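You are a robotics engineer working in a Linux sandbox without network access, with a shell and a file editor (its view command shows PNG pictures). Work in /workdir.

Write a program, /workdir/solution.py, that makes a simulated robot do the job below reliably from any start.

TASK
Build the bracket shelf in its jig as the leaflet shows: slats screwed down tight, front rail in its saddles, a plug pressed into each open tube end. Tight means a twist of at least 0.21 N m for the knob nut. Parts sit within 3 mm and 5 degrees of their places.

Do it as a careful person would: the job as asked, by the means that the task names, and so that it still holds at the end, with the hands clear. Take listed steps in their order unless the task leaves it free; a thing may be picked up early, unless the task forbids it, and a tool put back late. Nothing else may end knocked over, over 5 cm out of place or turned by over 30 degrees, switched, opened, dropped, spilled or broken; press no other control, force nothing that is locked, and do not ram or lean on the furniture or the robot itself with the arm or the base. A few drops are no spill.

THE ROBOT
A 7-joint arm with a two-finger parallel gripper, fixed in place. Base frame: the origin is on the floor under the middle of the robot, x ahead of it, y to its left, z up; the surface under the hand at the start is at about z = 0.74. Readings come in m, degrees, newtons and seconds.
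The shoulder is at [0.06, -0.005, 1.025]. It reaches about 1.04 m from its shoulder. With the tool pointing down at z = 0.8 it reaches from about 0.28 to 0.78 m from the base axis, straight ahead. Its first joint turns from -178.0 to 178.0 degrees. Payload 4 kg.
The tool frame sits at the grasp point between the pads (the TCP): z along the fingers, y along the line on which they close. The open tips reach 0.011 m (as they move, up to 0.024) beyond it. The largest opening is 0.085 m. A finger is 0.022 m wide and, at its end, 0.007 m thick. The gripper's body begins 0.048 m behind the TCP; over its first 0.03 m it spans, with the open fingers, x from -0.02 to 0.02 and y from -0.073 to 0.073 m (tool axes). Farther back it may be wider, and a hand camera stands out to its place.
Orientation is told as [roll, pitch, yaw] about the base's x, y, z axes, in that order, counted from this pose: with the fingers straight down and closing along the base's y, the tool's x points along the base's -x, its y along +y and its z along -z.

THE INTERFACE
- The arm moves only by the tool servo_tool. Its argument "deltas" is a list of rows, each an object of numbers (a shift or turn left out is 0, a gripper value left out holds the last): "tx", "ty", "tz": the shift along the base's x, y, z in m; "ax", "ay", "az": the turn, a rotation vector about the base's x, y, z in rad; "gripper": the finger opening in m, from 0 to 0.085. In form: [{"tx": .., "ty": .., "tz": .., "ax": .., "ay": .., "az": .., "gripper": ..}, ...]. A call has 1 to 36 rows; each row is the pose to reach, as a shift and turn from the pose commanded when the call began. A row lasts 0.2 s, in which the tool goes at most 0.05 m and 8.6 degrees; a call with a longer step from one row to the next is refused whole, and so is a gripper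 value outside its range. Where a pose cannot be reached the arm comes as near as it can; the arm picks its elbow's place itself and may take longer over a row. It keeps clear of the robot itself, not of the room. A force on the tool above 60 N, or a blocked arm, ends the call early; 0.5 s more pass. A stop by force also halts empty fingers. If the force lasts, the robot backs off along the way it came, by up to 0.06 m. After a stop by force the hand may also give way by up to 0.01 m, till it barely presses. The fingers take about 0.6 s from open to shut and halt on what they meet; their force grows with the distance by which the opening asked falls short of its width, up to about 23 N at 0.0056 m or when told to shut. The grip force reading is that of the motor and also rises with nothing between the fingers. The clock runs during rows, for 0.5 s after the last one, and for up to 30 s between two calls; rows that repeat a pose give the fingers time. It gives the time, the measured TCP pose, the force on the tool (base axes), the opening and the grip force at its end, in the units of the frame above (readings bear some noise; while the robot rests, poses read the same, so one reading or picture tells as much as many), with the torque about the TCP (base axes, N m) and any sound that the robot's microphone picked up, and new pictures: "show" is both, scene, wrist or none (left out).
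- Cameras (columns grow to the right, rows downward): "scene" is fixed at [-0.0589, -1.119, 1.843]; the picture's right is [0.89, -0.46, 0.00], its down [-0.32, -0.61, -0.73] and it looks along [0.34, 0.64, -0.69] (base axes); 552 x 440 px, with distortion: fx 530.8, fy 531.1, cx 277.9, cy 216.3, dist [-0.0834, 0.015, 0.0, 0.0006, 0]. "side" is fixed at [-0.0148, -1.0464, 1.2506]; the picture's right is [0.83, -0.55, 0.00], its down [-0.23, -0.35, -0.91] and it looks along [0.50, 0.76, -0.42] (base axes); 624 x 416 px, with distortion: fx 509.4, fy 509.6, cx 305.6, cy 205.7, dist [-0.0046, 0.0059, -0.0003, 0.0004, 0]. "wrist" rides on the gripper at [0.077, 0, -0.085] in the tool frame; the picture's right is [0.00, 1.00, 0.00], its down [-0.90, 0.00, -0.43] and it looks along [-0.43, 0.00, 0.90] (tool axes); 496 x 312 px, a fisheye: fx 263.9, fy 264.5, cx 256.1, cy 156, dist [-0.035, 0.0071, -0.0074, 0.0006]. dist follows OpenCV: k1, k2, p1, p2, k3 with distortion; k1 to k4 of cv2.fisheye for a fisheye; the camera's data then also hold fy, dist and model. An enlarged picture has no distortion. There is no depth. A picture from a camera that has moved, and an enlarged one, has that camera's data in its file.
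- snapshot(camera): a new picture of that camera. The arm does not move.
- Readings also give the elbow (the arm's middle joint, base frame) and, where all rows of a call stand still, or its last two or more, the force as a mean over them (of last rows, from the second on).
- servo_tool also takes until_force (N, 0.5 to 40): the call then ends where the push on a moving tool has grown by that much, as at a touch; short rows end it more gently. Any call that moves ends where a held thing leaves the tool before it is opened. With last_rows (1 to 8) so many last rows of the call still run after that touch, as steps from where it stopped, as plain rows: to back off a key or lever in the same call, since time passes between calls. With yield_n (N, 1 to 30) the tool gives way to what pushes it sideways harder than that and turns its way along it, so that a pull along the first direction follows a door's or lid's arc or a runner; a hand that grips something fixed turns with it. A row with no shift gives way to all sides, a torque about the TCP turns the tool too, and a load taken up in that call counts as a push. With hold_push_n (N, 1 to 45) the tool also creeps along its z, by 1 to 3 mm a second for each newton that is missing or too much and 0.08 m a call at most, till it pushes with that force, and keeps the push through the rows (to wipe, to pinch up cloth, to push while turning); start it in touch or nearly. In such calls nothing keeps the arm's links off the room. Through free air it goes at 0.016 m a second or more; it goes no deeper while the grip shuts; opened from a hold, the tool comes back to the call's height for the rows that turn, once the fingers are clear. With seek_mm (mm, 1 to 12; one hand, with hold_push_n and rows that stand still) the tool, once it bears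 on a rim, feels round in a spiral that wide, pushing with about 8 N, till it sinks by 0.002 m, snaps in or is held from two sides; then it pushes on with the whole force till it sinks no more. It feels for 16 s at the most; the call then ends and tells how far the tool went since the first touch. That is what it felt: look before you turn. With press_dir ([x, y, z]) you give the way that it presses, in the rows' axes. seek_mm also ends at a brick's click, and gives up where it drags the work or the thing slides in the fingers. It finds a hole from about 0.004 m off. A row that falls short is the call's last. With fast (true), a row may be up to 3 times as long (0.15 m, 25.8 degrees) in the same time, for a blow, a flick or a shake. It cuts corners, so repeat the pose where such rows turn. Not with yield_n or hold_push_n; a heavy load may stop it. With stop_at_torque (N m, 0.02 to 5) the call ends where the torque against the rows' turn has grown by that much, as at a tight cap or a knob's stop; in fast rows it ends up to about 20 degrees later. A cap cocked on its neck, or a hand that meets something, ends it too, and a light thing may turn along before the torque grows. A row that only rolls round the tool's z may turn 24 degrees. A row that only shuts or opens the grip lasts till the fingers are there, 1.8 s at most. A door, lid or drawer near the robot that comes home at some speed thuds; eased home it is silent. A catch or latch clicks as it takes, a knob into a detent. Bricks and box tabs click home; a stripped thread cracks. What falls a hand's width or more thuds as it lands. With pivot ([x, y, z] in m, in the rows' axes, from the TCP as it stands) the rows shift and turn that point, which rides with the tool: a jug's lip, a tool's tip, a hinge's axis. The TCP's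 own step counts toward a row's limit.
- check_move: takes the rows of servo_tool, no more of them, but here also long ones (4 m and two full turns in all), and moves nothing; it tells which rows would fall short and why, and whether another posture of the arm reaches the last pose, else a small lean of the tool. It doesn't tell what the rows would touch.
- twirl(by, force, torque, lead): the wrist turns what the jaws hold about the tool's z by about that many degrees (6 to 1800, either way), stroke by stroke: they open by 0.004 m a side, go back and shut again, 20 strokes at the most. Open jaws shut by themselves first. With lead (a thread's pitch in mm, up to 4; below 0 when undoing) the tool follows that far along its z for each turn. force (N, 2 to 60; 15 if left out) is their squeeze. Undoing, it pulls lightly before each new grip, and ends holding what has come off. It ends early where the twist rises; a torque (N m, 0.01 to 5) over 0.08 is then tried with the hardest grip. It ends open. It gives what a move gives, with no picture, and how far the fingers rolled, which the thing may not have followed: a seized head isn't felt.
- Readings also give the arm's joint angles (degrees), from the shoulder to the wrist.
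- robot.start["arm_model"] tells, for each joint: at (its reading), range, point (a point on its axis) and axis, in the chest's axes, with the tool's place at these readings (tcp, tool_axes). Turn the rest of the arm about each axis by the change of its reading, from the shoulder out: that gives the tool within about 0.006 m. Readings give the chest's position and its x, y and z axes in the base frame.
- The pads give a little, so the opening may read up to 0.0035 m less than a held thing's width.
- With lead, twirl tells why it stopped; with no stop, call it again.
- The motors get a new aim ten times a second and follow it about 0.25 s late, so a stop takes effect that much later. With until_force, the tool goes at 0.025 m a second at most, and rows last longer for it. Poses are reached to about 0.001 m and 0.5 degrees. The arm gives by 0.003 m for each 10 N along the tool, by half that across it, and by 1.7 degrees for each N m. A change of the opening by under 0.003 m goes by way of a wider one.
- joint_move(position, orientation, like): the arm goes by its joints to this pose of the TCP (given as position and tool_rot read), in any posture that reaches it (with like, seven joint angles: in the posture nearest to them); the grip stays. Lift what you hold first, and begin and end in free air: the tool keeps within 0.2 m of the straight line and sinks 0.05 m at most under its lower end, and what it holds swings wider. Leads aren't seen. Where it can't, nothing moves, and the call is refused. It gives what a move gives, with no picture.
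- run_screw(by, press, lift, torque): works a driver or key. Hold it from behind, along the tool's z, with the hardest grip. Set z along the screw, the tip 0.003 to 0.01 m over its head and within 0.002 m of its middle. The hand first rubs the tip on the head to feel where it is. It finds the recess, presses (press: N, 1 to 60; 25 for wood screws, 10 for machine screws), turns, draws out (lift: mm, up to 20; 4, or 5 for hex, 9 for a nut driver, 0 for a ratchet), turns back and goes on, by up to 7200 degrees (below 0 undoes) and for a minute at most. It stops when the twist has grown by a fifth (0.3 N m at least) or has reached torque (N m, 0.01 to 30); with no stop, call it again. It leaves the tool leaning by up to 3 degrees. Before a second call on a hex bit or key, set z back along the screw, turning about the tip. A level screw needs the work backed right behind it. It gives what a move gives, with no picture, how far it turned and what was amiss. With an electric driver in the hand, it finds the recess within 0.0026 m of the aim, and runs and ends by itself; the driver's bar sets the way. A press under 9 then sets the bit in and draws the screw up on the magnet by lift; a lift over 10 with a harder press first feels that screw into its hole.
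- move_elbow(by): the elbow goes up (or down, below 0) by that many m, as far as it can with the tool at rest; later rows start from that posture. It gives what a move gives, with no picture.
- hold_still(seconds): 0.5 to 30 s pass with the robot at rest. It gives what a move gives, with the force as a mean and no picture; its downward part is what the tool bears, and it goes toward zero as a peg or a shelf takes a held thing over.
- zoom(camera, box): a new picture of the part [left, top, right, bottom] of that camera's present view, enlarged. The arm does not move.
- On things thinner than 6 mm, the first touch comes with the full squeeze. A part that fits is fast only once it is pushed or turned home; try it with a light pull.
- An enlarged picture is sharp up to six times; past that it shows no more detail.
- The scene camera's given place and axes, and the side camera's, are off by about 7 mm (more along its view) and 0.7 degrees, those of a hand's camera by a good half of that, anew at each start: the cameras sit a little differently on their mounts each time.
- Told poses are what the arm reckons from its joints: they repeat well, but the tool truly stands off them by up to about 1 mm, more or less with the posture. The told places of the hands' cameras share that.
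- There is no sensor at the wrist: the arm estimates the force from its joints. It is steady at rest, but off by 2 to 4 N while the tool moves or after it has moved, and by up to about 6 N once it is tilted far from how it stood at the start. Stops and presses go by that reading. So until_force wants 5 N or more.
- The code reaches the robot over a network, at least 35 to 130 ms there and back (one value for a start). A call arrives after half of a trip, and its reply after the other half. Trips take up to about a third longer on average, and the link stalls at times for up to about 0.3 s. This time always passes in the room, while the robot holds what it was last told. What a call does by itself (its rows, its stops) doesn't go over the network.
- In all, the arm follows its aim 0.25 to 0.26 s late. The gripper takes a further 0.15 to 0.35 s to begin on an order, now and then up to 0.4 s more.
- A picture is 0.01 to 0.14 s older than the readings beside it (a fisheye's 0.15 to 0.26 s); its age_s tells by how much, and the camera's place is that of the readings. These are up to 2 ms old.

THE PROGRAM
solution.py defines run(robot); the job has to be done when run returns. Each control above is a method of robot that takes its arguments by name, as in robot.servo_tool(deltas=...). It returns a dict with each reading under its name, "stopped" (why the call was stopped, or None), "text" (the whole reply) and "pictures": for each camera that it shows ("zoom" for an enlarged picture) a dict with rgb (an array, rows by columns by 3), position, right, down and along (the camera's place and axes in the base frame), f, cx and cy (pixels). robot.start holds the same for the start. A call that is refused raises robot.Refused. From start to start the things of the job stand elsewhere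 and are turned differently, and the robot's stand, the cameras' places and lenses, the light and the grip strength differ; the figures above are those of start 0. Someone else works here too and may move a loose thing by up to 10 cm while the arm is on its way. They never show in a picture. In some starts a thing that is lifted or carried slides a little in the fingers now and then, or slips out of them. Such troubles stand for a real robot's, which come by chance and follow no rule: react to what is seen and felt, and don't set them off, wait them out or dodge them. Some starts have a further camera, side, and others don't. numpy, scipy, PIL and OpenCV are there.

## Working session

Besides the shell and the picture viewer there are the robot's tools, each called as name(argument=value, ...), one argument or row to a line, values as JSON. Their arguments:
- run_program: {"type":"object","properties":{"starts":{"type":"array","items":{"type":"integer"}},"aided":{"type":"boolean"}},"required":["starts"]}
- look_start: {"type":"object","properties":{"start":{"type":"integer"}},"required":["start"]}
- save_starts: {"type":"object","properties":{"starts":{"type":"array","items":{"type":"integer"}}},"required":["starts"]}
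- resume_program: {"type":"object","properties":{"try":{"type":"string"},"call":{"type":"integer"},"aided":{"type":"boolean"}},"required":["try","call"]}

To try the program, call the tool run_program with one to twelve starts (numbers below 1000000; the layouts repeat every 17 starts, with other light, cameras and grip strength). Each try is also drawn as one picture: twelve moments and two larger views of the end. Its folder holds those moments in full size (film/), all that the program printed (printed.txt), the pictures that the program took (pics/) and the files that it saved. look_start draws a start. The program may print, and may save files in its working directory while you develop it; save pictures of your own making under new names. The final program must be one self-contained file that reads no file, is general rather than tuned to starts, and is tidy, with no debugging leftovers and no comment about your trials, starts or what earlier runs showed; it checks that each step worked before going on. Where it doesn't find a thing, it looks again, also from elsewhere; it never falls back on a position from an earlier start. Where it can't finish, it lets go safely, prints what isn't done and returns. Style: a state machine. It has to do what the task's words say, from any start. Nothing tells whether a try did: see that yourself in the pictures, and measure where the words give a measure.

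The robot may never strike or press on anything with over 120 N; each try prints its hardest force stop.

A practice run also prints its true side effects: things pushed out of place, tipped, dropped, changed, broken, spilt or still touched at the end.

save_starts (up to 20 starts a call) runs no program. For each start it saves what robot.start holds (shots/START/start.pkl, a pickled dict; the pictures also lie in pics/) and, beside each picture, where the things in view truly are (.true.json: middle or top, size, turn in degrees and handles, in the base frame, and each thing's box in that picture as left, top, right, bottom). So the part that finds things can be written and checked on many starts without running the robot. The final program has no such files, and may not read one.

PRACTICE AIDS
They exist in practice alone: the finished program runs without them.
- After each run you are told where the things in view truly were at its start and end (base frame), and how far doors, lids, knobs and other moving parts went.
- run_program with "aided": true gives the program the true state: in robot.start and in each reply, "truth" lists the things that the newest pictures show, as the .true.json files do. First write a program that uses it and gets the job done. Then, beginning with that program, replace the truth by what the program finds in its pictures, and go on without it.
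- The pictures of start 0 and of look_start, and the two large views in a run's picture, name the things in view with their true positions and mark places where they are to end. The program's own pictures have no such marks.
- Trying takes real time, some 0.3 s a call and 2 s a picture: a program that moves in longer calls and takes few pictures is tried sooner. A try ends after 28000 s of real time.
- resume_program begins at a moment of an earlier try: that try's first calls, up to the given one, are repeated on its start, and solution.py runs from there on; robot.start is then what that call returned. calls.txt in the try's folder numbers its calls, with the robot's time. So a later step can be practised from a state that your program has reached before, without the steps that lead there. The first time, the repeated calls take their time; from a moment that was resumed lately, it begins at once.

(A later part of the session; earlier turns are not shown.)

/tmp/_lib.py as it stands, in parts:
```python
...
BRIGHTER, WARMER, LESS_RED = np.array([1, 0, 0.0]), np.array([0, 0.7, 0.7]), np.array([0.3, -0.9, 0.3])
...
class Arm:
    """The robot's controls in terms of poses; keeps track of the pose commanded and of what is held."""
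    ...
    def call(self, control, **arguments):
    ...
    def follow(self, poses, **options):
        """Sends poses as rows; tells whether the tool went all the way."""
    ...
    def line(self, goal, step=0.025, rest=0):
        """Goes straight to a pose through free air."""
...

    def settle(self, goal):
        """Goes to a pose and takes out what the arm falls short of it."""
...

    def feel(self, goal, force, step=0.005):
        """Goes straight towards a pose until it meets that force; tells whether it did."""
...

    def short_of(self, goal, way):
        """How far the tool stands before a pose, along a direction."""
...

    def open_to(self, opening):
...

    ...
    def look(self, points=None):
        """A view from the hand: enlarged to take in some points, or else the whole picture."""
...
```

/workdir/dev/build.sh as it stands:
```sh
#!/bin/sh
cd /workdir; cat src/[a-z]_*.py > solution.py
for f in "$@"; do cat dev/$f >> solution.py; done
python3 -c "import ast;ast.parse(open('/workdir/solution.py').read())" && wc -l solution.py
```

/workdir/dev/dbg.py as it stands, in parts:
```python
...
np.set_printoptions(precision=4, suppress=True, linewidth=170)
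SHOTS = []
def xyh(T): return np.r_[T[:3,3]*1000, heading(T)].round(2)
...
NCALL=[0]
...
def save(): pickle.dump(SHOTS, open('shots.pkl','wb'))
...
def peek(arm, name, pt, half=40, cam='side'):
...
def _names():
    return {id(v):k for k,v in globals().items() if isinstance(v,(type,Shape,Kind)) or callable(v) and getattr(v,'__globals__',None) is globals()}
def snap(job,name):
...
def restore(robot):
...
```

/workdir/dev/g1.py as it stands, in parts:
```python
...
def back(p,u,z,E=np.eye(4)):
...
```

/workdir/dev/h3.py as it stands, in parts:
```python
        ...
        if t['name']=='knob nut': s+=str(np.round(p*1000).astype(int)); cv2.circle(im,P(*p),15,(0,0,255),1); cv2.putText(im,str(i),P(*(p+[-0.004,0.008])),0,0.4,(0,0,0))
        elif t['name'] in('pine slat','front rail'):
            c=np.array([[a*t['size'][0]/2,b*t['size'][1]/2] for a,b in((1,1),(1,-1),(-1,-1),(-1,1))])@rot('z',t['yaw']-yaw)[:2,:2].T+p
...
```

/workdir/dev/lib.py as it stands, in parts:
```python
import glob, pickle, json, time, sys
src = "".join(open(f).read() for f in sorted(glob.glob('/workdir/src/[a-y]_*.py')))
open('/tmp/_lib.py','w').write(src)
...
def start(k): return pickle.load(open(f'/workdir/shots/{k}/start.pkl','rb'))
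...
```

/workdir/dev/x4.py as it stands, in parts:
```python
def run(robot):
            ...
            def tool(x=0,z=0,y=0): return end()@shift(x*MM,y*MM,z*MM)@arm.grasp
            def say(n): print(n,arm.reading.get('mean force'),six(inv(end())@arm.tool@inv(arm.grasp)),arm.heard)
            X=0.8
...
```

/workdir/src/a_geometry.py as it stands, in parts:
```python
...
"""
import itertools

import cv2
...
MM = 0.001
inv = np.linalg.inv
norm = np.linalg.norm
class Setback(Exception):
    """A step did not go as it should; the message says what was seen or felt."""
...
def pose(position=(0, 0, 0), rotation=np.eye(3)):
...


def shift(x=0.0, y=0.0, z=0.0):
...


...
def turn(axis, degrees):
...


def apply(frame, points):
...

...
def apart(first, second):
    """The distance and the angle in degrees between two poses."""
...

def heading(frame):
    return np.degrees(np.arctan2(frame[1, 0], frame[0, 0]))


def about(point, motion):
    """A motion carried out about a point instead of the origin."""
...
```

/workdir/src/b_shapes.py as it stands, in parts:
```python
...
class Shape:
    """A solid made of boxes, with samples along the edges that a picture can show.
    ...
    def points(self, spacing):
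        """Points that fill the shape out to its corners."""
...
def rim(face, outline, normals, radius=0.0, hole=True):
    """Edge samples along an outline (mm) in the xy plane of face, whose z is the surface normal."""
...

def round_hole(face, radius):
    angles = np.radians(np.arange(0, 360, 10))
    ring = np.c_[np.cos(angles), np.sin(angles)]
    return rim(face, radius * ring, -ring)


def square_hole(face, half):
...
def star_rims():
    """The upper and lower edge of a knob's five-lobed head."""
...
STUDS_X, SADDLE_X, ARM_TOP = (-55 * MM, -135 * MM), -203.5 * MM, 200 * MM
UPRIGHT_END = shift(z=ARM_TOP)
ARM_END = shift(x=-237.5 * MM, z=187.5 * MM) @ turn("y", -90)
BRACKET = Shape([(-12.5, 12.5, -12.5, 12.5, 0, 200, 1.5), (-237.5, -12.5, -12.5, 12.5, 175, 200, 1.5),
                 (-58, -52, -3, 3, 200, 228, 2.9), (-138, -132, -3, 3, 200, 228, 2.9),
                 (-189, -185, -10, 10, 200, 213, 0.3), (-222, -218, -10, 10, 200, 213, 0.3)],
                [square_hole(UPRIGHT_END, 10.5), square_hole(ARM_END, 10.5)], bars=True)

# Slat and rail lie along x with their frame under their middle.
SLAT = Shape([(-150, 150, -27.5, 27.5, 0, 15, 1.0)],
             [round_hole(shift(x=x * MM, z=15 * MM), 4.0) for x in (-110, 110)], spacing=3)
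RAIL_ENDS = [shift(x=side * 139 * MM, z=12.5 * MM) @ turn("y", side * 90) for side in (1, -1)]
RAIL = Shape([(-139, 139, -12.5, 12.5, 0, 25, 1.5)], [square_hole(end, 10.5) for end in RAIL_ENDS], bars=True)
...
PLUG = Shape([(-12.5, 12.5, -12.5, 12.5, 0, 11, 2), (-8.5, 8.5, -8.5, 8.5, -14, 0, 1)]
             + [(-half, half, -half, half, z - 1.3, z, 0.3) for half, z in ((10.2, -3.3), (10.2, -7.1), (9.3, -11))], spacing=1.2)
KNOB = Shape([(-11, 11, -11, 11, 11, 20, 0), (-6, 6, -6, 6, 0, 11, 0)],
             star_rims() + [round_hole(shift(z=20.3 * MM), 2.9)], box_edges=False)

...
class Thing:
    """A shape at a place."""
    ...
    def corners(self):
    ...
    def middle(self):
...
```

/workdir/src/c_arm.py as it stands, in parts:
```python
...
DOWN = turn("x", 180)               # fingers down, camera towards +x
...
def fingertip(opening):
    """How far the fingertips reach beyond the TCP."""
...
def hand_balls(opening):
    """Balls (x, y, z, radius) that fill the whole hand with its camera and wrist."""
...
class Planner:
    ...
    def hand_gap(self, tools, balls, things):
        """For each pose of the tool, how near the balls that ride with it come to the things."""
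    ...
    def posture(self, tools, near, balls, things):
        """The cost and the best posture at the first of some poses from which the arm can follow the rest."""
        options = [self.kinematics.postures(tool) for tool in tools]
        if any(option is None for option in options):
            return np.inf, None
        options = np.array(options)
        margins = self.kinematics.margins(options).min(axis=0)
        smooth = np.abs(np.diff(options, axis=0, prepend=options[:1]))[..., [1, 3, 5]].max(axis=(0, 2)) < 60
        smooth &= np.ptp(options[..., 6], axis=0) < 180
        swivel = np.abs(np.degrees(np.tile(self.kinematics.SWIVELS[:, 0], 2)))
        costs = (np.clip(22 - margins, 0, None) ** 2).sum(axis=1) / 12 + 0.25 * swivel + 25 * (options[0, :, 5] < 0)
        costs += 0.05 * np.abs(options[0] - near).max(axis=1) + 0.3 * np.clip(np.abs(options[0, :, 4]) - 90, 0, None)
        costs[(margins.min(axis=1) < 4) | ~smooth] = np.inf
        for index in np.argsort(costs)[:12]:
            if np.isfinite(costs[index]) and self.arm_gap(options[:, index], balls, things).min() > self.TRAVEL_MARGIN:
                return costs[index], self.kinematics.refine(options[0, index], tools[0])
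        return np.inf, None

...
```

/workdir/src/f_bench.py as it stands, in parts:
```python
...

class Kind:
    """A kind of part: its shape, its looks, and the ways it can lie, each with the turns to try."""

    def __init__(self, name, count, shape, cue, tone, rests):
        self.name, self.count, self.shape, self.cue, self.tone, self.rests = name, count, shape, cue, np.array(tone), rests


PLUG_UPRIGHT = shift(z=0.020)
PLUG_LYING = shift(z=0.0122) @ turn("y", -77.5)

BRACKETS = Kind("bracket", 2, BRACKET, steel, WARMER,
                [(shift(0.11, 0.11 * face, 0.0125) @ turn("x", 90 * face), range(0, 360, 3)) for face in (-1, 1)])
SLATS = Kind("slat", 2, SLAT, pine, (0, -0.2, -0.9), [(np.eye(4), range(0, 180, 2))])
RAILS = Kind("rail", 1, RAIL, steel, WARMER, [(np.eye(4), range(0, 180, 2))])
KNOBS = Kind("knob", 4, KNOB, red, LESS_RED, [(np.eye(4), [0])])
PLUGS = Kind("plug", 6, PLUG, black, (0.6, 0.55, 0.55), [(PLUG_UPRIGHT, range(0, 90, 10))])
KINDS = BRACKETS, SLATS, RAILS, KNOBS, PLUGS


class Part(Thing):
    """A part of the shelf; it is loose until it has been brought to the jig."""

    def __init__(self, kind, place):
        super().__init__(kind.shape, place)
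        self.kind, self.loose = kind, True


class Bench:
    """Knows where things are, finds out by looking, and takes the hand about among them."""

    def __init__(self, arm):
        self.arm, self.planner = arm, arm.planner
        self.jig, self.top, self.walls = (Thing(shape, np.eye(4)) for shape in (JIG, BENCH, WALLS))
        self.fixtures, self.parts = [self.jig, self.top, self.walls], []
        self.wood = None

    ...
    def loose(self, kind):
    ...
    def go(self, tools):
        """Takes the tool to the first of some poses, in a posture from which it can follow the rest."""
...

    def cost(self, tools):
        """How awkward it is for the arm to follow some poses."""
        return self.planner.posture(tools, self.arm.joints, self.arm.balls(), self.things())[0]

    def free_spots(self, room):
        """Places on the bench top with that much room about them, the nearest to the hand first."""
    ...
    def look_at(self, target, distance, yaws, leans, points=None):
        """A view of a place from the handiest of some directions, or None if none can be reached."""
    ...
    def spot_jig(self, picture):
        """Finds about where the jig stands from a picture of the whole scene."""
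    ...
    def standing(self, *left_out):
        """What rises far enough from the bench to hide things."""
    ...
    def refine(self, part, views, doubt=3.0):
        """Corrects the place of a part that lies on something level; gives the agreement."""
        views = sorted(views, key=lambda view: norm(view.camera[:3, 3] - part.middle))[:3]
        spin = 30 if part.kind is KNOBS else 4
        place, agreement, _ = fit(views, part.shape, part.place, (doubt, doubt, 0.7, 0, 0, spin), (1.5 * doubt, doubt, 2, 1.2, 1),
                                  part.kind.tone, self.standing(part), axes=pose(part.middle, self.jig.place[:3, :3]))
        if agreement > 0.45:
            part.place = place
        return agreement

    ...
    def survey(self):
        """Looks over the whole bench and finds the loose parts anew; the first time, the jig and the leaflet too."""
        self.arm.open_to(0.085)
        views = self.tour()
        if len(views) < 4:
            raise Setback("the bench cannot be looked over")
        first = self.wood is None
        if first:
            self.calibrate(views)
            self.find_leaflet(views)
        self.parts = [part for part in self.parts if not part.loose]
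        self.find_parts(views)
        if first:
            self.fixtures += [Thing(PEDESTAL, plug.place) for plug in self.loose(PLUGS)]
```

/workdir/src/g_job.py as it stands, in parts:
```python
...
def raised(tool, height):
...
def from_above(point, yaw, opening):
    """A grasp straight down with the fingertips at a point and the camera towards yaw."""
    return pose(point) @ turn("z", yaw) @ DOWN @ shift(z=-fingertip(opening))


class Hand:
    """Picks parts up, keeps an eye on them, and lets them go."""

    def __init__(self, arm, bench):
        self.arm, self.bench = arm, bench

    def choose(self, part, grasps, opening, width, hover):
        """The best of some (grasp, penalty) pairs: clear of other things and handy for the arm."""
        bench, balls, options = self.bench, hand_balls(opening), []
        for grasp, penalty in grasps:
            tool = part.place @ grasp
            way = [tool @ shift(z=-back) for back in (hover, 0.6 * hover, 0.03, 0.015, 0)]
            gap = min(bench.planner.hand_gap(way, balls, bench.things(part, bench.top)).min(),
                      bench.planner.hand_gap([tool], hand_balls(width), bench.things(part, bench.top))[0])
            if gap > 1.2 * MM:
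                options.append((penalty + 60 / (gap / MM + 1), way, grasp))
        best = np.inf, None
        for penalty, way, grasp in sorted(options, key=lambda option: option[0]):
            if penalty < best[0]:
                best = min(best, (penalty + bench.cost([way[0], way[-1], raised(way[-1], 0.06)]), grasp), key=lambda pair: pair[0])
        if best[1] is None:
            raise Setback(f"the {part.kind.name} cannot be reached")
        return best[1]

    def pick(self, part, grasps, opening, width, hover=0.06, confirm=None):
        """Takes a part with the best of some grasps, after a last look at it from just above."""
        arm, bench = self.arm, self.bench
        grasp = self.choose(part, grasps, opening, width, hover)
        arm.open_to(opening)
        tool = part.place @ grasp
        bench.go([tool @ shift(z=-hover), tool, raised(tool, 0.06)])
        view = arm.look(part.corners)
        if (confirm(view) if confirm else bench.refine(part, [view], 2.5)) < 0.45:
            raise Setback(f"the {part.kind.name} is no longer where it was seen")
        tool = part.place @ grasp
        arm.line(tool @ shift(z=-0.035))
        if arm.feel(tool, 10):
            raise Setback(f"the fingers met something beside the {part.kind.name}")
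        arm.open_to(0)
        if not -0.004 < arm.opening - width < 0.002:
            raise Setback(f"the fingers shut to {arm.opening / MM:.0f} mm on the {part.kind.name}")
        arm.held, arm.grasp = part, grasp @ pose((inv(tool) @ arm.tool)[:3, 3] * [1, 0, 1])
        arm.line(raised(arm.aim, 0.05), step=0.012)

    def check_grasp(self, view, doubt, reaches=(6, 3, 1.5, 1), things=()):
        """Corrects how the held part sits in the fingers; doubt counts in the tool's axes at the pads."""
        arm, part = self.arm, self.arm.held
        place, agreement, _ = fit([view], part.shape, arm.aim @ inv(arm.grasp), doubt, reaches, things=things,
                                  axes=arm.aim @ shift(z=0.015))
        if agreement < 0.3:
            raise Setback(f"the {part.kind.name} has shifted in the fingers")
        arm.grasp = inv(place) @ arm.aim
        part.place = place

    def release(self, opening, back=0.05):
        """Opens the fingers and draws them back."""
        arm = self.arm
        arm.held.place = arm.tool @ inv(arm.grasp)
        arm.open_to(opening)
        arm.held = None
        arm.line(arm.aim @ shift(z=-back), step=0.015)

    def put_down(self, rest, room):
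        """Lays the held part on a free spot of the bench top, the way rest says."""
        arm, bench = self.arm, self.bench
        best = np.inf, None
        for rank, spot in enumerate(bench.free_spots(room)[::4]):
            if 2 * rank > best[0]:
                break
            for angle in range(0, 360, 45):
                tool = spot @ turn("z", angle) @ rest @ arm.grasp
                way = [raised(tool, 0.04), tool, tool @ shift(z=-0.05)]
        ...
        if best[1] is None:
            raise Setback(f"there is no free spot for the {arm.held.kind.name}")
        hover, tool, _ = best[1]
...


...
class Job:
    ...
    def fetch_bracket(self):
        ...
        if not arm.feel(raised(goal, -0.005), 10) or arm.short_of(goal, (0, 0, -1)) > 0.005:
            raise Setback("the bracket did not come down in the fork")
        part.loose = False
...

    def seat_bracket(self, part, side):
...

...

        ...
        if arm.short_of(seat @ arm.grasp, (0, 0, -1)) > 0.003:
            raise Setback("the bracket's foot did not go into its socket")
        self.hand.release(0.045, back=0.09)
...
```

View /workdir/pics/m.png

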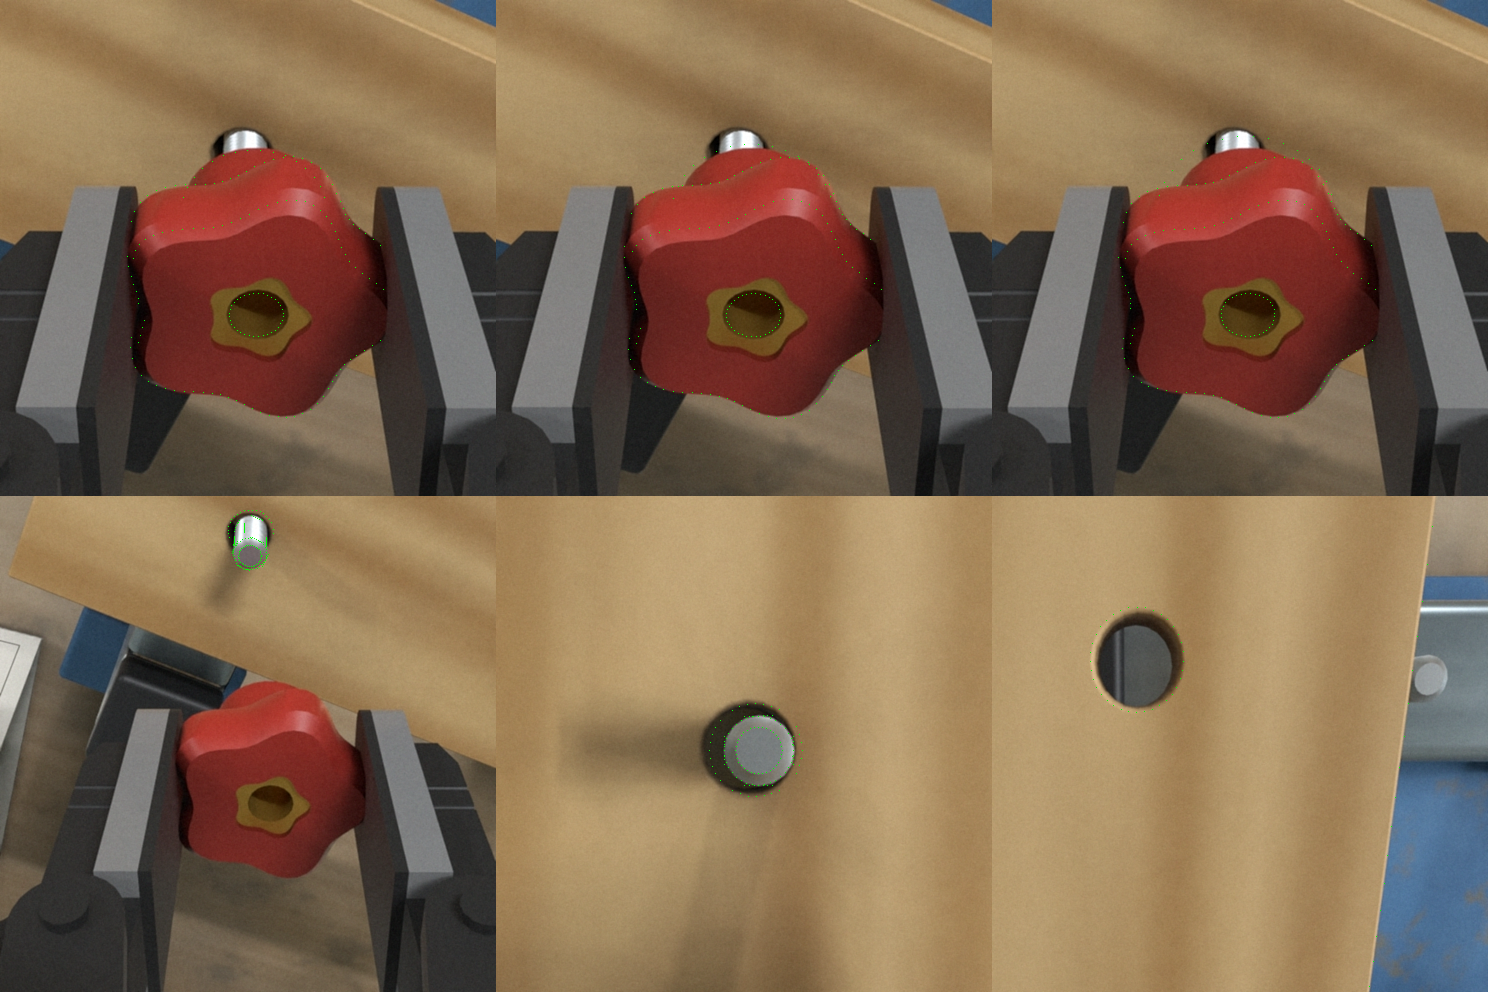

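```bash
cd /workdir; mkdir -p old; cp -r src old/src_1; python3 - <<'EOF'
import re
p='src/b_shapes.py'; s=open(p).read()
s=s.replace('''def round_hole(face, radius):
    angles = np.radians(np.arange(0, 360, 10))
    ring = np.c_[np.cos(angles), np.sin(angles)]
    return rim(face, radius * ring, -ring)
''','''CIRCLE = np.c_[np.cos(np.radians(np.arange(0, 360, 10))), np.sin(np.radians(np.arange(0, 360, 10)))]


def round_hole(face, radius):
    return rim(face, radius * CIRCLE, -CIRCLE)


def round_end(face, radius, rounding=0.0):
    return rim(face, radius * CIRCLE, CIRCLE, rounding, hole=False)
''')
s=s.replace('''[square_hole(UPRIGHT_END, 10.5), square_hole(ARM_END, 10.5)], bars=True)
''','''[square_hole(UPRIGHT_END, 10.5), square_hole(ARM_END, 10.5)], bars=True)
STUD = Shape([(-3, 3, -3, 3, 0, 27, 2.9)], [round_end(shift(z=27 * MM), 3), round_end(shift(z=28 * MM), 2)], spacing=0.8, bars=True)
''')
s=s.replace("z=15 * MM), 4.0)","z=15 * MM), 4.25)")
s=s.replace('''KNOB = Shape([(-11, 11, -11, 11, 11, 20, 0), (-6, 6, -6, 6, 0, 11, 0)],
             star_rims() + [round_hole(shift(z=20.3 * MM), 2.9)], box_edges=False)''','''KNOB = Shape([(-11, 11, -11, 11, 11, 20, 0), (-7, 7, -7, 7, 0.5, 11, 0)],
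             star_rims() + [round_hole(shift(z=20.3 * MM), 2.9), round_end(turn("x", 180), 10, 1)], box_edges=False)''')
open(p,'w').write(s)
p='src/a_geometry.py'; s=open(p).read()
s=s.replace("import itertools\n","import enum\nimport itertools\n")
s=s.replace('''def heading(frame):''','''def raised(frame, height):
    return shift(z=height) @ frame


def spun(frame, count):
    """A frame in each of so many even turns about its z."""
    return [frame @ turn("z", 360 * k / count) for k in range(count)]


def heading(frame):''')
open(p,'w').write(s)
p='src/c_arm.py'; s=open(p).read()
s=s.replace("costs += 0.05 * np.abs(options[0] - near)","costs += 0.15 * np.abs(options[0] - near)")
open(p,'w').write(s)

p='src/f_bench.py'; s=open(p).read()
a=s.index('class Kind:'); b=s.index('class Bench:')
s=s[:a]+'''class Kind:
    """A kind of part: its shape, in how many turns about z that is the same, its looks, and the ways it can lie."""

    def __init__(self, name, count, shape, symmetry, cue, tone, rests):
        self.name, self.count, self.shape, self.symmetry = name, count, shape, symmetry
        self.cue, self.tone, self.rests = cue, np.array(tone), rests


PLUG_UPRIGHT = shift(z=0.020)
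PLUG_LYING = shift(z=0.0122) @ turn("y", -77.5)

BRACKETS = Kind("bracket", 2, BRACKET, 1, steel, WARMER,
                [(shift(0.11, 0.11 * face, 0.0125) @ turn("x", 90 * face), range(0, 360, 3)) for face in (-1, 1)])
SLATS = Kind("slat", 2, SLAT, 2, pine, (0, -0.2, -0.9), [(np.eye(4), range(0, 180, 2))])
RAILS = Kind("rail", 1, RAIL, 2, steel, WARMER, [(np.eye(4), range(0, 180, 2))])
KNOBS = Kind("knob", 4, KNOB, 5, red, LESS_RED, [(np.eye(4), [0])])
PLUGS = Kind("plug", 6, PLUG, 4, black, (0.6, 0.55, 0.55), [(PLUG_UPRIGHT, range(0, 90, 10))])
KINDS = BRACKETS, SLATS, RAILS, KNOBS, PLUGS


class Part(Thing):
    """A part of the shelf; it is loose until it has been built in."""

    def __init__(self, kind, place):
        super().__init__(kind.shape, place)
        self.kind, self.loose = kind, True

    @property
    def upright(self):
        return self.place[2, 2] > 0.95


'''+s[b:]
s=s.replace('''    def cost(self, tools):
        """How awkward it is for the arm to follow some poses."""
        return self.planner.posture(tools, self.arm.joints, self.arm.balls(), self.things())[0]
''','''    def cost(self, tools, onward=()):
        """How awkward it is for the arm to follow some poses and then the handiest of some onward ways."""
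        balls, things = self.arm.balls(), self.things()
        cost, joints = self.planner.posture(tools, self.arm.joints, balls, things)
        if joints is None or not onward:
            return cost
        return cost + min(self.planner.posture(way, joints, balls, things)[0] for way in onward)
''')
s=s.replace('''        """Corrects the place of a part that lies on something level; gives the agreement."""
        views = sorted(views, key=lambda view: norm(view.camera[:3, 3] - part.middle))[:3]
        spin = 30 if part.kind is KNOBS else 4
        place, agreement, _ = fit(views, part.shape, part.place, (doubt, doubt, 0.7, 0, 0, spin), (1.5 * doubt, doubt, 2, 1.2, 1),
                                  part.kind.tone, self.standing(part), axes=pose(part.middle, self.jig.place[:3, :3]))
''','''        """Corrects the place of a part that is at rest; gives the agreement."""
        views = sorted(views, key=lambda view: norm(view.camera[:3, 3] - part.middle))[:3]
        spin = 30 if part.kind is KNOBS else 4
        on_bench = part.corners[:, 2].max() < self.jig.place[2, 3] + 0.04
        tilt, tone = (0, part.kind.tone) if on_bench else (2, np.zeros(3))
        place, agreement, _ = fit(views, part.shape, part.place, (doubt, doubt, 0.7, tilt, tilt, spin), (2 * doubt, doubt, 2, 1.2, 1),
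                                  tone, self.standing(part), axes=pose(part.middle, self.jig.place[:3, :3]))
''')
s=s.replace('''        self.parts = [part for part in self.parts if not part.loose]
''','''        self.parts = [part for part in self.parts if not part.loose or self.refine(part, views) > 0.45]
''')
open(p,'w').write(s)
EOF
git -C /workdir status >/dev/null 2>&1; rm src/g_job.py
cat > src/g_hand.py <<'EOF'
# ---------------------------------------------------------------- handling parts

def from_above(point, yaw, width):
    """A grasp straight down with the fingertips at a point and the camera towards yaw."""
    return pose(point) @ turn("z", yaw) @ DOWN @ shift(z=-fingertip(width))


class Grip:
    """A way to take a part.

    grasps are poses of the tool in the part's frame, the best first. The hand comes with
    that opening, takes a last look from hover away, and shuts on that width.
    """

    def __init__(self, grasps, width, opening, hover):
        self.grasps, self.width, self.opening, self.hover = grasps, width, opening, hover


BRACKET_BY_SIDE = Grip([shift(-0.076, -face * 0.0095, 0.1875) @ turn("x", -90 * face) @ from_above((0, 0, 0), yaw, 0.025)
                        for yaw in (0, 180) for face in (1, -1)], 0.025, 0.045, 0.1)
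BRACKET_BY_TOP = Grip([from_above((-0.076, 0, 0.179), 0, 0.025)], 0.025, 0.06, 0.09)
SLAT_BY_EDGES = Grip([from_above((x, 0, z), 0, 0.055) for z in (0.003, 0.0075) for x in (0.032, 0.05, 0.01)], 0.055, 0.065, 0.08)
RAIL_BY_MIDDLE = Grip([from_above((x, 0, 0.008), 0, 0.025) for x in (0, 0.03)], 0.025, 0.042, 0.1)
KNOB_BY_HEAD = Grip([from_above((0, 0, 0.009), yaw, 0.029) for yaw in (90, -90)], 0.029, 0.045, 0.06)
PLUG_BY_TOP = Grip([from_above((0, 0, 0.002), 0, 0.025)], 0.025, 0.042, 0.05)
PLUG_ASLANT = Grip([shift(-0.003, 0, 0.0105) @ turn("y", 50) @ from_above((0, 0, 0), 180, 0.025)], 0.025, 0.042, 0.05)
PLUG_BY_SIDE = Grip([shift(-0.0095, 0, 0.0135) @ turn("y", 90) @ from_above((0, 0, 0), 180, 0.025)], 0.025, 0.042, 0.05)


class Hand:
    """Picks parts up, keeps an eye on them, and lets them go."""

    def __init__(self, arm, bench):
        self.arm, self.bench = arm, bench
        self.origin = None      # the place that the held part was taken from

    def choose(self, part, grip, goals):
        """The part's place and a grasp on it that is clear of other things and handy here and at one of the goals."""
        bench, options = self.bench, []
        wide, shut, others = hand_balls(grip.opening), hand_balls(grip.width), bench.things(part, bench.top)
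        for place, (rank, grasp) in itertools.product(spun(part.place, part.kind.symmetry), enumerate(grip.grasps)):
            tool = place @ grasp
            way = [tool @ shift(z=-back) for back in (grip.hover, 0.6 * grip.hover, 0.03, 0.015, 0)]
            gap = min(bench.planner.hand_gap(way, wide, others).min(), bench.planner.hand_gap([tool], shut, others)[0])
            if gap > 1.2 * MM and tool[2, 2] < -0.3 and bench.planner.hand_gap([tool], shut, [bench.top])[0] > 0.5 * MM:
                options.append((2 * rank + 60 / (gap / MM + 1), [way[0], tool, raised(tool, 0.06)], place, grasp))
        best = np.inf, None
        for penalty, way, place, grasp in sorted(options, key=lambda option: option[0]):
            if penalty < best[0]:
                onward = [[raised(goal @ grasp, 0.05), goal @ grasp] for goal in goals]
                best = min(best, (penalty + bench.cost(way, onward), (place, grasp)), key=lambda pair: pair[0])
        if best[1] is None:
            raise Setback(f"the {part.kind.name} cannot be reached")
        return best[1]

    def pick(self, part, grip, goals=()):
        """Takes a part that is to go to one of some places, after a last look at it from just above."""
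        arm, bench = self.arm, self.bench
        part.place, grasp = self.choose(part, grip, goals)
        arm.open_to(grip.opening)
        tool = part.place @ grasp
        bench.go([tool @ shift(z=-grip.hover), tool, raised(tool, 0.06)])
        if bench.refine(part, [arm.look(part.corners)], 2.5) < 0.45:
            raise Setback(f"the {part.kind.name} is no longer where it was seen")
        tool = part.place @ grasp
        arm.line(tool @ shift(z=-0.035))
        if arm.feel(tool, 10):
            raise Setback(f"the fingers met something beside the {part.kind.name}")
        arm.open_to(0)
        if not -0.004 < arm.opening - grip.width < 0.002:
            raise Setback(f"the fingers shut to {arm.opening / MM:.0f} mm on the {part.kind.name}")
        self.origin = part.place
        arm.held, arm.grasp = part, grasp @ pose((inv(tool) @ arm.tool)[:3, 3] * [1, 0, 1])
        arm.line(raised(arm.aim, 0.05), step=0.012)

    def carry(self, places, offset):
        """Brings the held part near the handiest of some places, the tool offset along its own axes; gives that place."""
        ways = [[place @ self.arm.grasp @ pose(offset), place @ self.arm.grasp] for place in places]
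        best = int(np.argmin([self.bench.cost(way) for way in ways]))
        self.bench.go(ways[best])
        return places[best]

    def check_grasp(self, view):
        """Corrects how the held part sits in the fingers, where it may have slid or pivoted."""
        arm, part = self.arm, self.arm.held
        expected, pads = arm.aim @ inv(arm.grasp), arm.aim @ shift(z=0.015)
        spin = 10 if part.kind is KNOBS else 1
        fits = [fit([view], part.shape, expected, (1.5, 0.5, 1, 0.5, 1, spin), (3, 2, 1, 0.7), axes=pads)]
        if fits[0][1] < 0.8:
            fits += [fit([view], part.shape, pads @ shift(z=sag) @ turn("y", pivot) @ inv(pads) @ expected,
                         (4, 0.5, 3, 0.5, 4, spin), (8, 5, 3, 2, 1, 0.7), axes=pads) for sag in (0, 0.005) for pivot in (0, -8, 8)]
        place, agreement, _ = max(fits, key=lambda result: result[1] + 0.08 * (result is fits[0]))
        if agreement < 0.4:
            raise Setback(f"the {part.kind.name} has shifted in the fingers")
        part.place, arm.grasp = place, inv(place) @ arm.aim

    def lower(self, place, above, force):
        """Sets the held part down from that far above a place; tells how far short of it the part has stopped."""
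        arm = self.arm
        goal = place @ arm.grasp
        arm.settle(raised(goal, above))
        arm.feel(raised(goal, -0.003), force, step=0.004)
        return arm.short_of(goal, (0, 0, -1))

    def release(self, back=0.05):
        """Opens the fingers and draws them back."""
        arm = self.arm
        if arm.held:
            arm.held.place = arm.tool @ inv(arm.grasp)
        arm.open_to(min(arm.opening + 0.016, 0.065))
        arm.held = None
        arm.line(arm.aim @ shift(z=-back), step=0.015)

    def put_at(self, place):
        """Sets the held part down at a place where it rests by itself."""
        part = self.arm.held
        self.bench.go([raised(place @ self.arm.grasp, 0.05), place @ self.arm.grasp])
        if self.lower(place, 0.015, 6) > 0.012:
            raise Setback(f"something is in the way of the {part.kind.name}")
        self.release()
        part.place = place

    def put_down(self, rest, room, next_grasp):
        """Lays the held part on a free spot of the bench top, the way rest says, handy for the next grasp."""
        arm, bench = self.arm, self.bench
        balls, others = arm.balls(arm.opening + 0.02), bench.things(bench.top)
        best = np.inf, None
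        for rank, spot in enumerate(bench.free_spots(room)[::4]):
            if 2 * rank > best[0] - 10:
                break
            for place in (turned @ rest for turned in spun(spot, 8)):
                way, onward = ([raised(tool, 0.05), tool, tool @ shift(z=-0.05)] for tool in (place @ arm.grasp, place @ next_grasp))
                if bench.planner.hand_gap(way + onward, balls, others).min() > 0.015:
                    best = min(best, (2 * rank + bench.cost(way, [onward]), place), key=lambda pair: pair[0])
        if best[1] is None:
            raise Setback(f"there is no free spot for the {arm.held.kind.name}")
        self.put_at(best[1])


EOF
cat > src/h_steps.py <<'EOF'
# ---------------------------------------------------------------- the leaflet's steps

SIDES = {"left": 1, "right": -1}


class Step:
    """Brings one part to its seat, which is given in the jig's frame."""

    kind = grip = None

    def __init__(self, hand, name, seat):
        self.hand, self.arm, self.bench = hand, hand.arm, hand.bench
        self.name, self.local_seat = name, seat
        self.part, self.done = None, False

    @property
    def seat(self):
        return self.bench.jig.place @ self.local_seat

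    @property
    def seats(self):
        """The places at which the part sits right."""
        return spun(self.seat, self.kind.symmetry)

    def preference(self, part):
        """Of the loose parts, the one for which this is least is taken."""
        return norm(part.middle - self.bench.jig.middle)

    def fetch(self):
        self.hand.pick(self.part, self.grip, self.seats)

    def fit(self):
        raise NotImplementedError

    def check(self):
        """Looks whether the part sits where it belongs."""
        self.judge([self.arm.look(self.part.corners)])

    def judge(self, views):
        part = self.part
        seat = min(self.seats, key=lambda seat: apart(seat, part.place)[1])
        place, agreement, _ = fit(views, part.shape, seat, (2, 2, 1, 1, 1, 30 if self.kind is KNOBS else 1), (5, 3, 1.5, 1),
                                  things=self.bench.things(part), axes=pose(Thing(part.shape, seat).middle))
        distance = norm(Thing(part.shape, place).middle - Thing(part.shape, seat).middle)
        print("judge", self.name, round(distance / MM, 1), round(agreement, 2))
        if agreement < 0.4 or distance > 0.003:
            raise Setback(f"the {self.kind.name} is not seen at its place")
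        part.place = seat

    def locate(self, view, shape, place, doubt=(2, 2, 0.7)):
        """Where a shape near the seat is as the hand now sees it; doubt counts along the jig's axes."""
        found, agreement, _ = fit([view], shape, place, (*doubt, 0, 0, 0), (2 * max(doubt), 3, 1.5, 0.7),
                                  things=[self.arm.held, *(part for part in self.bench.things() if part.shape is SLAT)],
                                  axes=self.bench.jig.place)
        if agreement < 0.35:
            raise Setback(f"the place for the {self.kind.name} is not where it should be")
        return found


class SetBracket(Step):
    kind, grip = BRACKETS, BRACKET_BY_TOP

    def fork(self, part):
        """Where a bracket that lies on one of its faces is stood up: across the fork on that side."""
        face = np.sign(part.place[2, 1])
        return (self.bench.jig.place @ shift(-0.171, face * 0.11, 0.198) @ turn("z", face * 12) @ turn("y", 5)
                @ shift(0.12, 0, -0.175))

    def fetch(self):
        if not self.part.upright:
            self.stand_up()
        super().fetch()

    def stand_up(self):
        """Takes the bracket by its side and stands it in a fork of the jig, where it can be taken from above."""
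        arm, hand, rest = self.arm, self.hand, self.fork(self.part)
        hand.pick(self.part, BRACKET_BY_SIDE, [rest])
        self.bench.go([raised(rest @ arm.grasp, 0.06), rest @ arm.grasp])
        hand.check_grasp(arm.look())
        goal = rest @ arm.grasp
        arm.line(raised(goal, 0.012))
        if not arm.feel(raised(goal, -0.005), 10) or arm.short_of(goal, (0, 0, -1)) > 0.005:
            raise Setback("the bracket did not come down in the fork")
        hand.release()
        arm.line(raised(arm.aim, 0.1))

    def fit(self):
        arm, seat = self.arm, self.seat
        hover = seat @ shift(-0.025, 0, 0.05) @ arm.grasp
        if apart(arm.aim, hover)[0] < 0.1:
            arm.line(hover)
        else:
            self.bench.go([hover, seat @ arm.grasp])
        self.hand.check_grasp(arm.look())
        leaning = shift(x=-0.0015) @ about((0, 0, 0.1875), turn("y", -2.5)) @ arm.grasp
        arm.line(seat @ shift(-0.015, 0, 0.034) @ arm.grasp)
        arm.settle(raised(seat @ leaning, 0.034))
        if not arm.feel(raised(seat @ leaning, 0.016), 15):
            arm.feel(raised(seat @ arm.grasp, -0.002), 15)
        if arm.short_of(seat @ arm.grasp, (0, 0, -1)) > 0.003:
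            raise Setback("the bracket's foot did not go into its socket")
        self.hand.release(back=0.09)


class PressPlug(Step):
    """Presses a plug into an end of a tube that the jig backs."""

    kind = PLUGS

    def __init__(self, hand, name, tube, end):
        super().__init__(hand, name, max(spun(tube.local_seat @ end, 4), key=lambda seat: seat[2, 0]))
        self.tube, self.level = tube, self.local_seat[2, 0] > 0.5
        self.grip = PLUG_BY_SIDE if self.level else PLUG_BY_TOP

    @property
    def seats(self):
        return [self.seat] if self.level else super().seats

    def preference(self, part):
        return norm(part.middle[:2]) + (part.upright == self.level)

    def fetch(self):
        if self.level and self.part.upright:
            self.hand.pick(self.part, PLUG_ASLANT)
            self.hand.put_down(PLUG_LYING, 0.07, self.grip.grasps[0])
        super().fetch()

    def fit(self):
        arm, tube = self.arm, self.tube
        seat = self.hand.carry(self.seats, (0.045, 0, -0.012) if self.level else (-0.025, 0, -0.03))
        view = arm.look(np.vstack([apply(place, PLUG.points(1)) for place in (seat, arm.aim @ inv(arm.grasp))]))
        self.hand.check_grasp(view)
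        mouth = self.locate(view, tube.kind.shape, tube.seat) @ inv(tube.seat) @ seat

        def tool(out, up=0.0):
            return raised(mouth @ shift(z=out) @ arm.grasp, up)

        arm.line(tool(0.028))
        arm.settle(tool(0.018))
        arm.heard = ""
        self.press(tool, -mouth[:3, 2])
        if "snap" not in arm.heard:
            arm.line(tool(0.03), step=0.005)
            raise Setback("the plug did not snap in")
        self.hand.release()

    def press(self, tool, way):
        arm = self.arm
        arm.feel(tool(-0.001), 6, step=0.003)
        if arm.short_of(tool(0), way) > 0.004:
            arm.follow([arm.aim] * 10, hold_push_n=12, seek_mm=3, press_dir=way.tolist())
        for overshoot in (0.005, 0.008):
            if "snap" not in arm.heard and arm.short_of(tool(0), way) < 0.004:
                arm.follow([pose(overshoot * way) @ arm.tool] * 2)
        arm.follow([arm.tool])

    def check(self):
        self.judge([self.arm.look(apply(self.seat, 1.5 * PLUG.points(1)))])


class PressRailPlug(PressPlug):
    """The rail is loose in its saddles: the plug bears down on it so that it stays put under the push."""

    def press(self, tool, way):
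        arm = self.arm
        arm.line(tool(0, 0.0005), step=0.003, rest=2)
        unloaded, pushed = arm.reading["mean force"][2], 0.0
        for down in (0.006, 0.008):
            arm.follow([tool(-pushed, -down / 2)] + [tool(-pushed, -down)] * 3)
            if arm.reading["mean force"][2] - unloaded < 5:
                break
            arm.follow([tool(-pushed - push, -down) for push in (0.002, 0.004, 0.006, 0.006)])
            pushed = -arm.short_of(tool(0), -way)
            if "snap" in arm.heard:
                break
        arm.follow([raised(arm.tool, 0.0005)])
        if "snap" in arm.heard:
            arm.settle(pose((self.seat @ arm.grasp)[:3, 3], arm.aim[:3, :3]))


class LaySlat(Step):
    kind, grip = SLATS, SLAT_BY_EDGES

    def fit(self):
        arm = self.arm
        seat = self.hand.carry(self.seats, (0, -0.04, -0.05))
        self.hand.check_grasp(arm.look())
        stud = seat @ shift(x=0.11)
        view = arm.look(apply(stud, [(0, 0, 0), (0, 0, 0.028), (0, 0.04, 0.065), (0, 0.07, 0.065)]))
        self.hand.check_grasp(view)
        seat = self.locate(view, STUD, stud) @ shift(x=-0.11)
        if self.hand.lower(seat, 0.032, 8) > 0.004:
            arm.follow([arm.aim] * 10, hold_push_n=10, seek_mm=3)
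        if arm.short_of(seat @ arm.grasp, (0, 0, -1)) > 0.003:
            raise Setback("the slat did not go down over its studs")
        self.hand.release(back=0.08)


class ScrewKnob(Step):
    kind, grip = KNOBS, KNOB_BY_HEAD
    TORQUE = 0.32

    @property
    def seats(self):
        return spun(self.seat, 8)

    def fit(self):
        arm = self.arm
        seat = self.hand.carry(self.seats, (-0.025, 0, -0.03))
        view = arm.look(np.vstack([apply(seat, [(0, 0, 0), (0, 0, 0.013)]), apply(arm.aim @ inv(arm.grasp), 1.4 * KNOB.points(1))]))
        self.hand.check_grasp(view)
        seat = raised(self.locate(view, STUD, raised(seat, -0.015)), 0.015)
        arm.line(raised(seat @ arm.grasp, 0.022))
        if self.hand.lower(seat, 0.016, 6) > 0.009:
            arm.follow([arm.aim] * 6, hold_push_n=8, seek_mm=3)
        if arm.short_of(seat @ arm.grasp, (0, 0, -1)) > 0.009:
            raise Setback("the knob did not go over its stud")
        arm.held, self.part.place = None, seat
        for _ in range(6):
            reason = arm.call("twirl", by=1800, lead=1.0, torque=self.TORQUE)["stopped"]
            arm.aim = arm.tool
            if reason:
                break
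        self.hand.release(back=0.04)
        if "torque asked for" not in (reason or ""):
            raise Setback(f"the knob did not come tight: {reason}")

    def check(self):
        self.judge([self.arm.look(apply(self.seat, 1.6 * KNOB.points(1)))])


class LayRail(Step):
    kind, grip = RAILS, RAIL_BY_MIDDLE

    def fit(self):
        seat = self.hand.carry(self.seats, (0, 0, -0.05))
        self.hand.check_grasp(self.arm.look())
        if self.hand.lower(seat, 0.018, 8) > 0.003:
            raise Setback("the rail did not go down between its saddles")
        self.hand.release()

    def check(self):
        self.judge([self.bench.look_at(self.seat, 0.25, (90, -90), (0, 10, -10))])


def leaflet(hand):
    """The steps in the leaflet's order."""
    brackets = {side: SetBracket(hand, f"{side} bracket", shift(0, sign * 0.11, 0.012)) for side, sign in SIDES.items()}
    rows = dict(zip(("back", "front"), STUDS_X))
    rail = LayRail(hand, "front rail", shift(SADDLE_X, 0, 0.212) @ turn("z", 90))
    return [
        *brackets.values(),
        *(PressPlug(hand, f"plug in the {side} {name}", bracket, end)
          for name, end in (("upright", UPRIGHT_END), ("arm", ARM_END)) for side, bracket in brackets.items()),
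        *(LaySlat(hand, f"{row} slat", shift(x, 0, 0.212) @ turn("z", 90)) for row, x in rows.items()),
        *(ScrewKnob(hand, f"{row} {side} knob nut", shift(x, sign * 0.11, 0.227)) for row, x in rows.items() for side, sign in SIDES.items()),
        rail,
        *(PressRailPlug(hand, f"plug in the rail's {side} end", rail, end) for side, end in zip(SIDES, RAIL_ENDS)),
    ]


EOF
cat > src/i_machine.py <<'EOF'
# ---------------------------------------------------------------- the state machine

State = enum.Enum("State", "ORIENT CHOOSE SEARCH FETCH FIT CHECK RECOVER INSPECT FINISH END")


class Job:
    """Each state is a method that gives the next state; a setback leads to RECOVER."""

    TRIES = 6

    def __init__(self, robot):
        self.arm = Arm(robot)
        self.bench = Bench(self.arm)
        self.hand = Hand(self.arm, self.bench)
        self.steps, self.step, self.setbacks = leaflet(self.hand), None, 0

    def run(self, state=State.ORIENT):
        while state is not State.END:
            try:
                state = getattr(self, state.name.lower())()
            except Setback as setback:
                print(f"{self.step.name if self.step else 'looking round'}: {setback}")
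                self.setbacks += 1
                state = State.RECOVER if self.setbacks < self.TRIES else State.FINISH

    def orient(self):
        """Finds the jig and everything on the bench."""
        self.bench.spot_jig(self.arm.robot.start["pictures"]["scene"])
        self.bench.survey()
        return State.CHOOSE

    def choose(self):
        """Takes the first step that is not done, and a part for it."""
        self.step = step = next((step for step in self.steps if not step.done), None)
        if step is None:
            return State.INSPECT
        step.part = min(self.bench.loose(step.kind), key=step.preference, default=None)
        return State.FETCH if step.part else State.SEARCH

    def search(self):
        self.bench.survey()
        if not self.bench.loose(self.step.kind):
            raise Setback(f"no {self.step.kind.name} is in sight")
        return State.CHOOSE

    def fetch(self):
        self.step.fetch()
        return State.FIT

    def fit(self):
        self.step.fit()
        return State.CHECK

    def check(self):
        self.step.check()
        self.step.done, self.step.part.loose, self.setbacks = True, False, 0
        return State.CHOOSE

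    def recover(self):
        """Frees the hand."""
        arm = self.arm
        if self.bench.wood is None:
            return State.ORIENT
        if arm.held and arm.opening > 0.01:
            arm.feel(raised(arm.aim, 0.04), 15)
            self.hand.put_at(self.hand.origin)
        else:
            arm.held = None
            self.hand.release()
        return State.SEARCH

    def inspect(self):
        return State.FINISH

    def finish(self):
        for step in self.steps:
            if not step.done:
                print(f"not done: {step.name}")
        return State.END


def run(robot):
    Job(robot).run()
EOF
cat > dev/full.py <<'EOF'

_choose=Job.choose; _recover=Job.recover
NS=[0]
def _c(self):
    k=sum(s.done for s in self.steps); NS[0]+=1; snap(self,f'{k}c{NCALL[0]}'); save(); print('cpu',round(time.process_time()),'wall',round(time.time()-T0)); return _choose(self)
def _r(self):
    snap(self,f'r{NCALL[0]}'); save()
    if STOP[0]:
        peek(self.arm,'s',self.bench.jig.middle,150,'scene'); return State.FINISH
    return _recover(self)
Job.choose=_c; Job.recover=_r
T0=time.time(); STOP=[False]
def run(robot):
    try:
        if 'STATE' in globals(): restore(robot).run(State[BEGIN])
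        else: Job(robot).run()
    finally:
        save()
EOF
sed -i 's/^SHOTS = \[\]/SHOTS = []/' dev/dbg.py; sed -i 's/src\/\[a-y\]_/src\/[a-z]_/' dev/lib.py
echo "STOP[0]=True" > dev/stop.py
dev/build.sh dbg.py full.py stop.py
```

```text
1554 solution.py
```

```bash
cd /workdir; sed -i 's/pushed = -arm.short_of(tool(0), -way)/pushed = -arm.short_of(tool(0), way)/' src/h_steps.py; sed -i 's/isinstance(v,(type,Shape,Kind))/isinstance(v,(type,Shape,Kind,Grip))/' dev/dbg.py; dev/build.sh dbg.py full.py stop.py
```

```text
1554 solution.py
```

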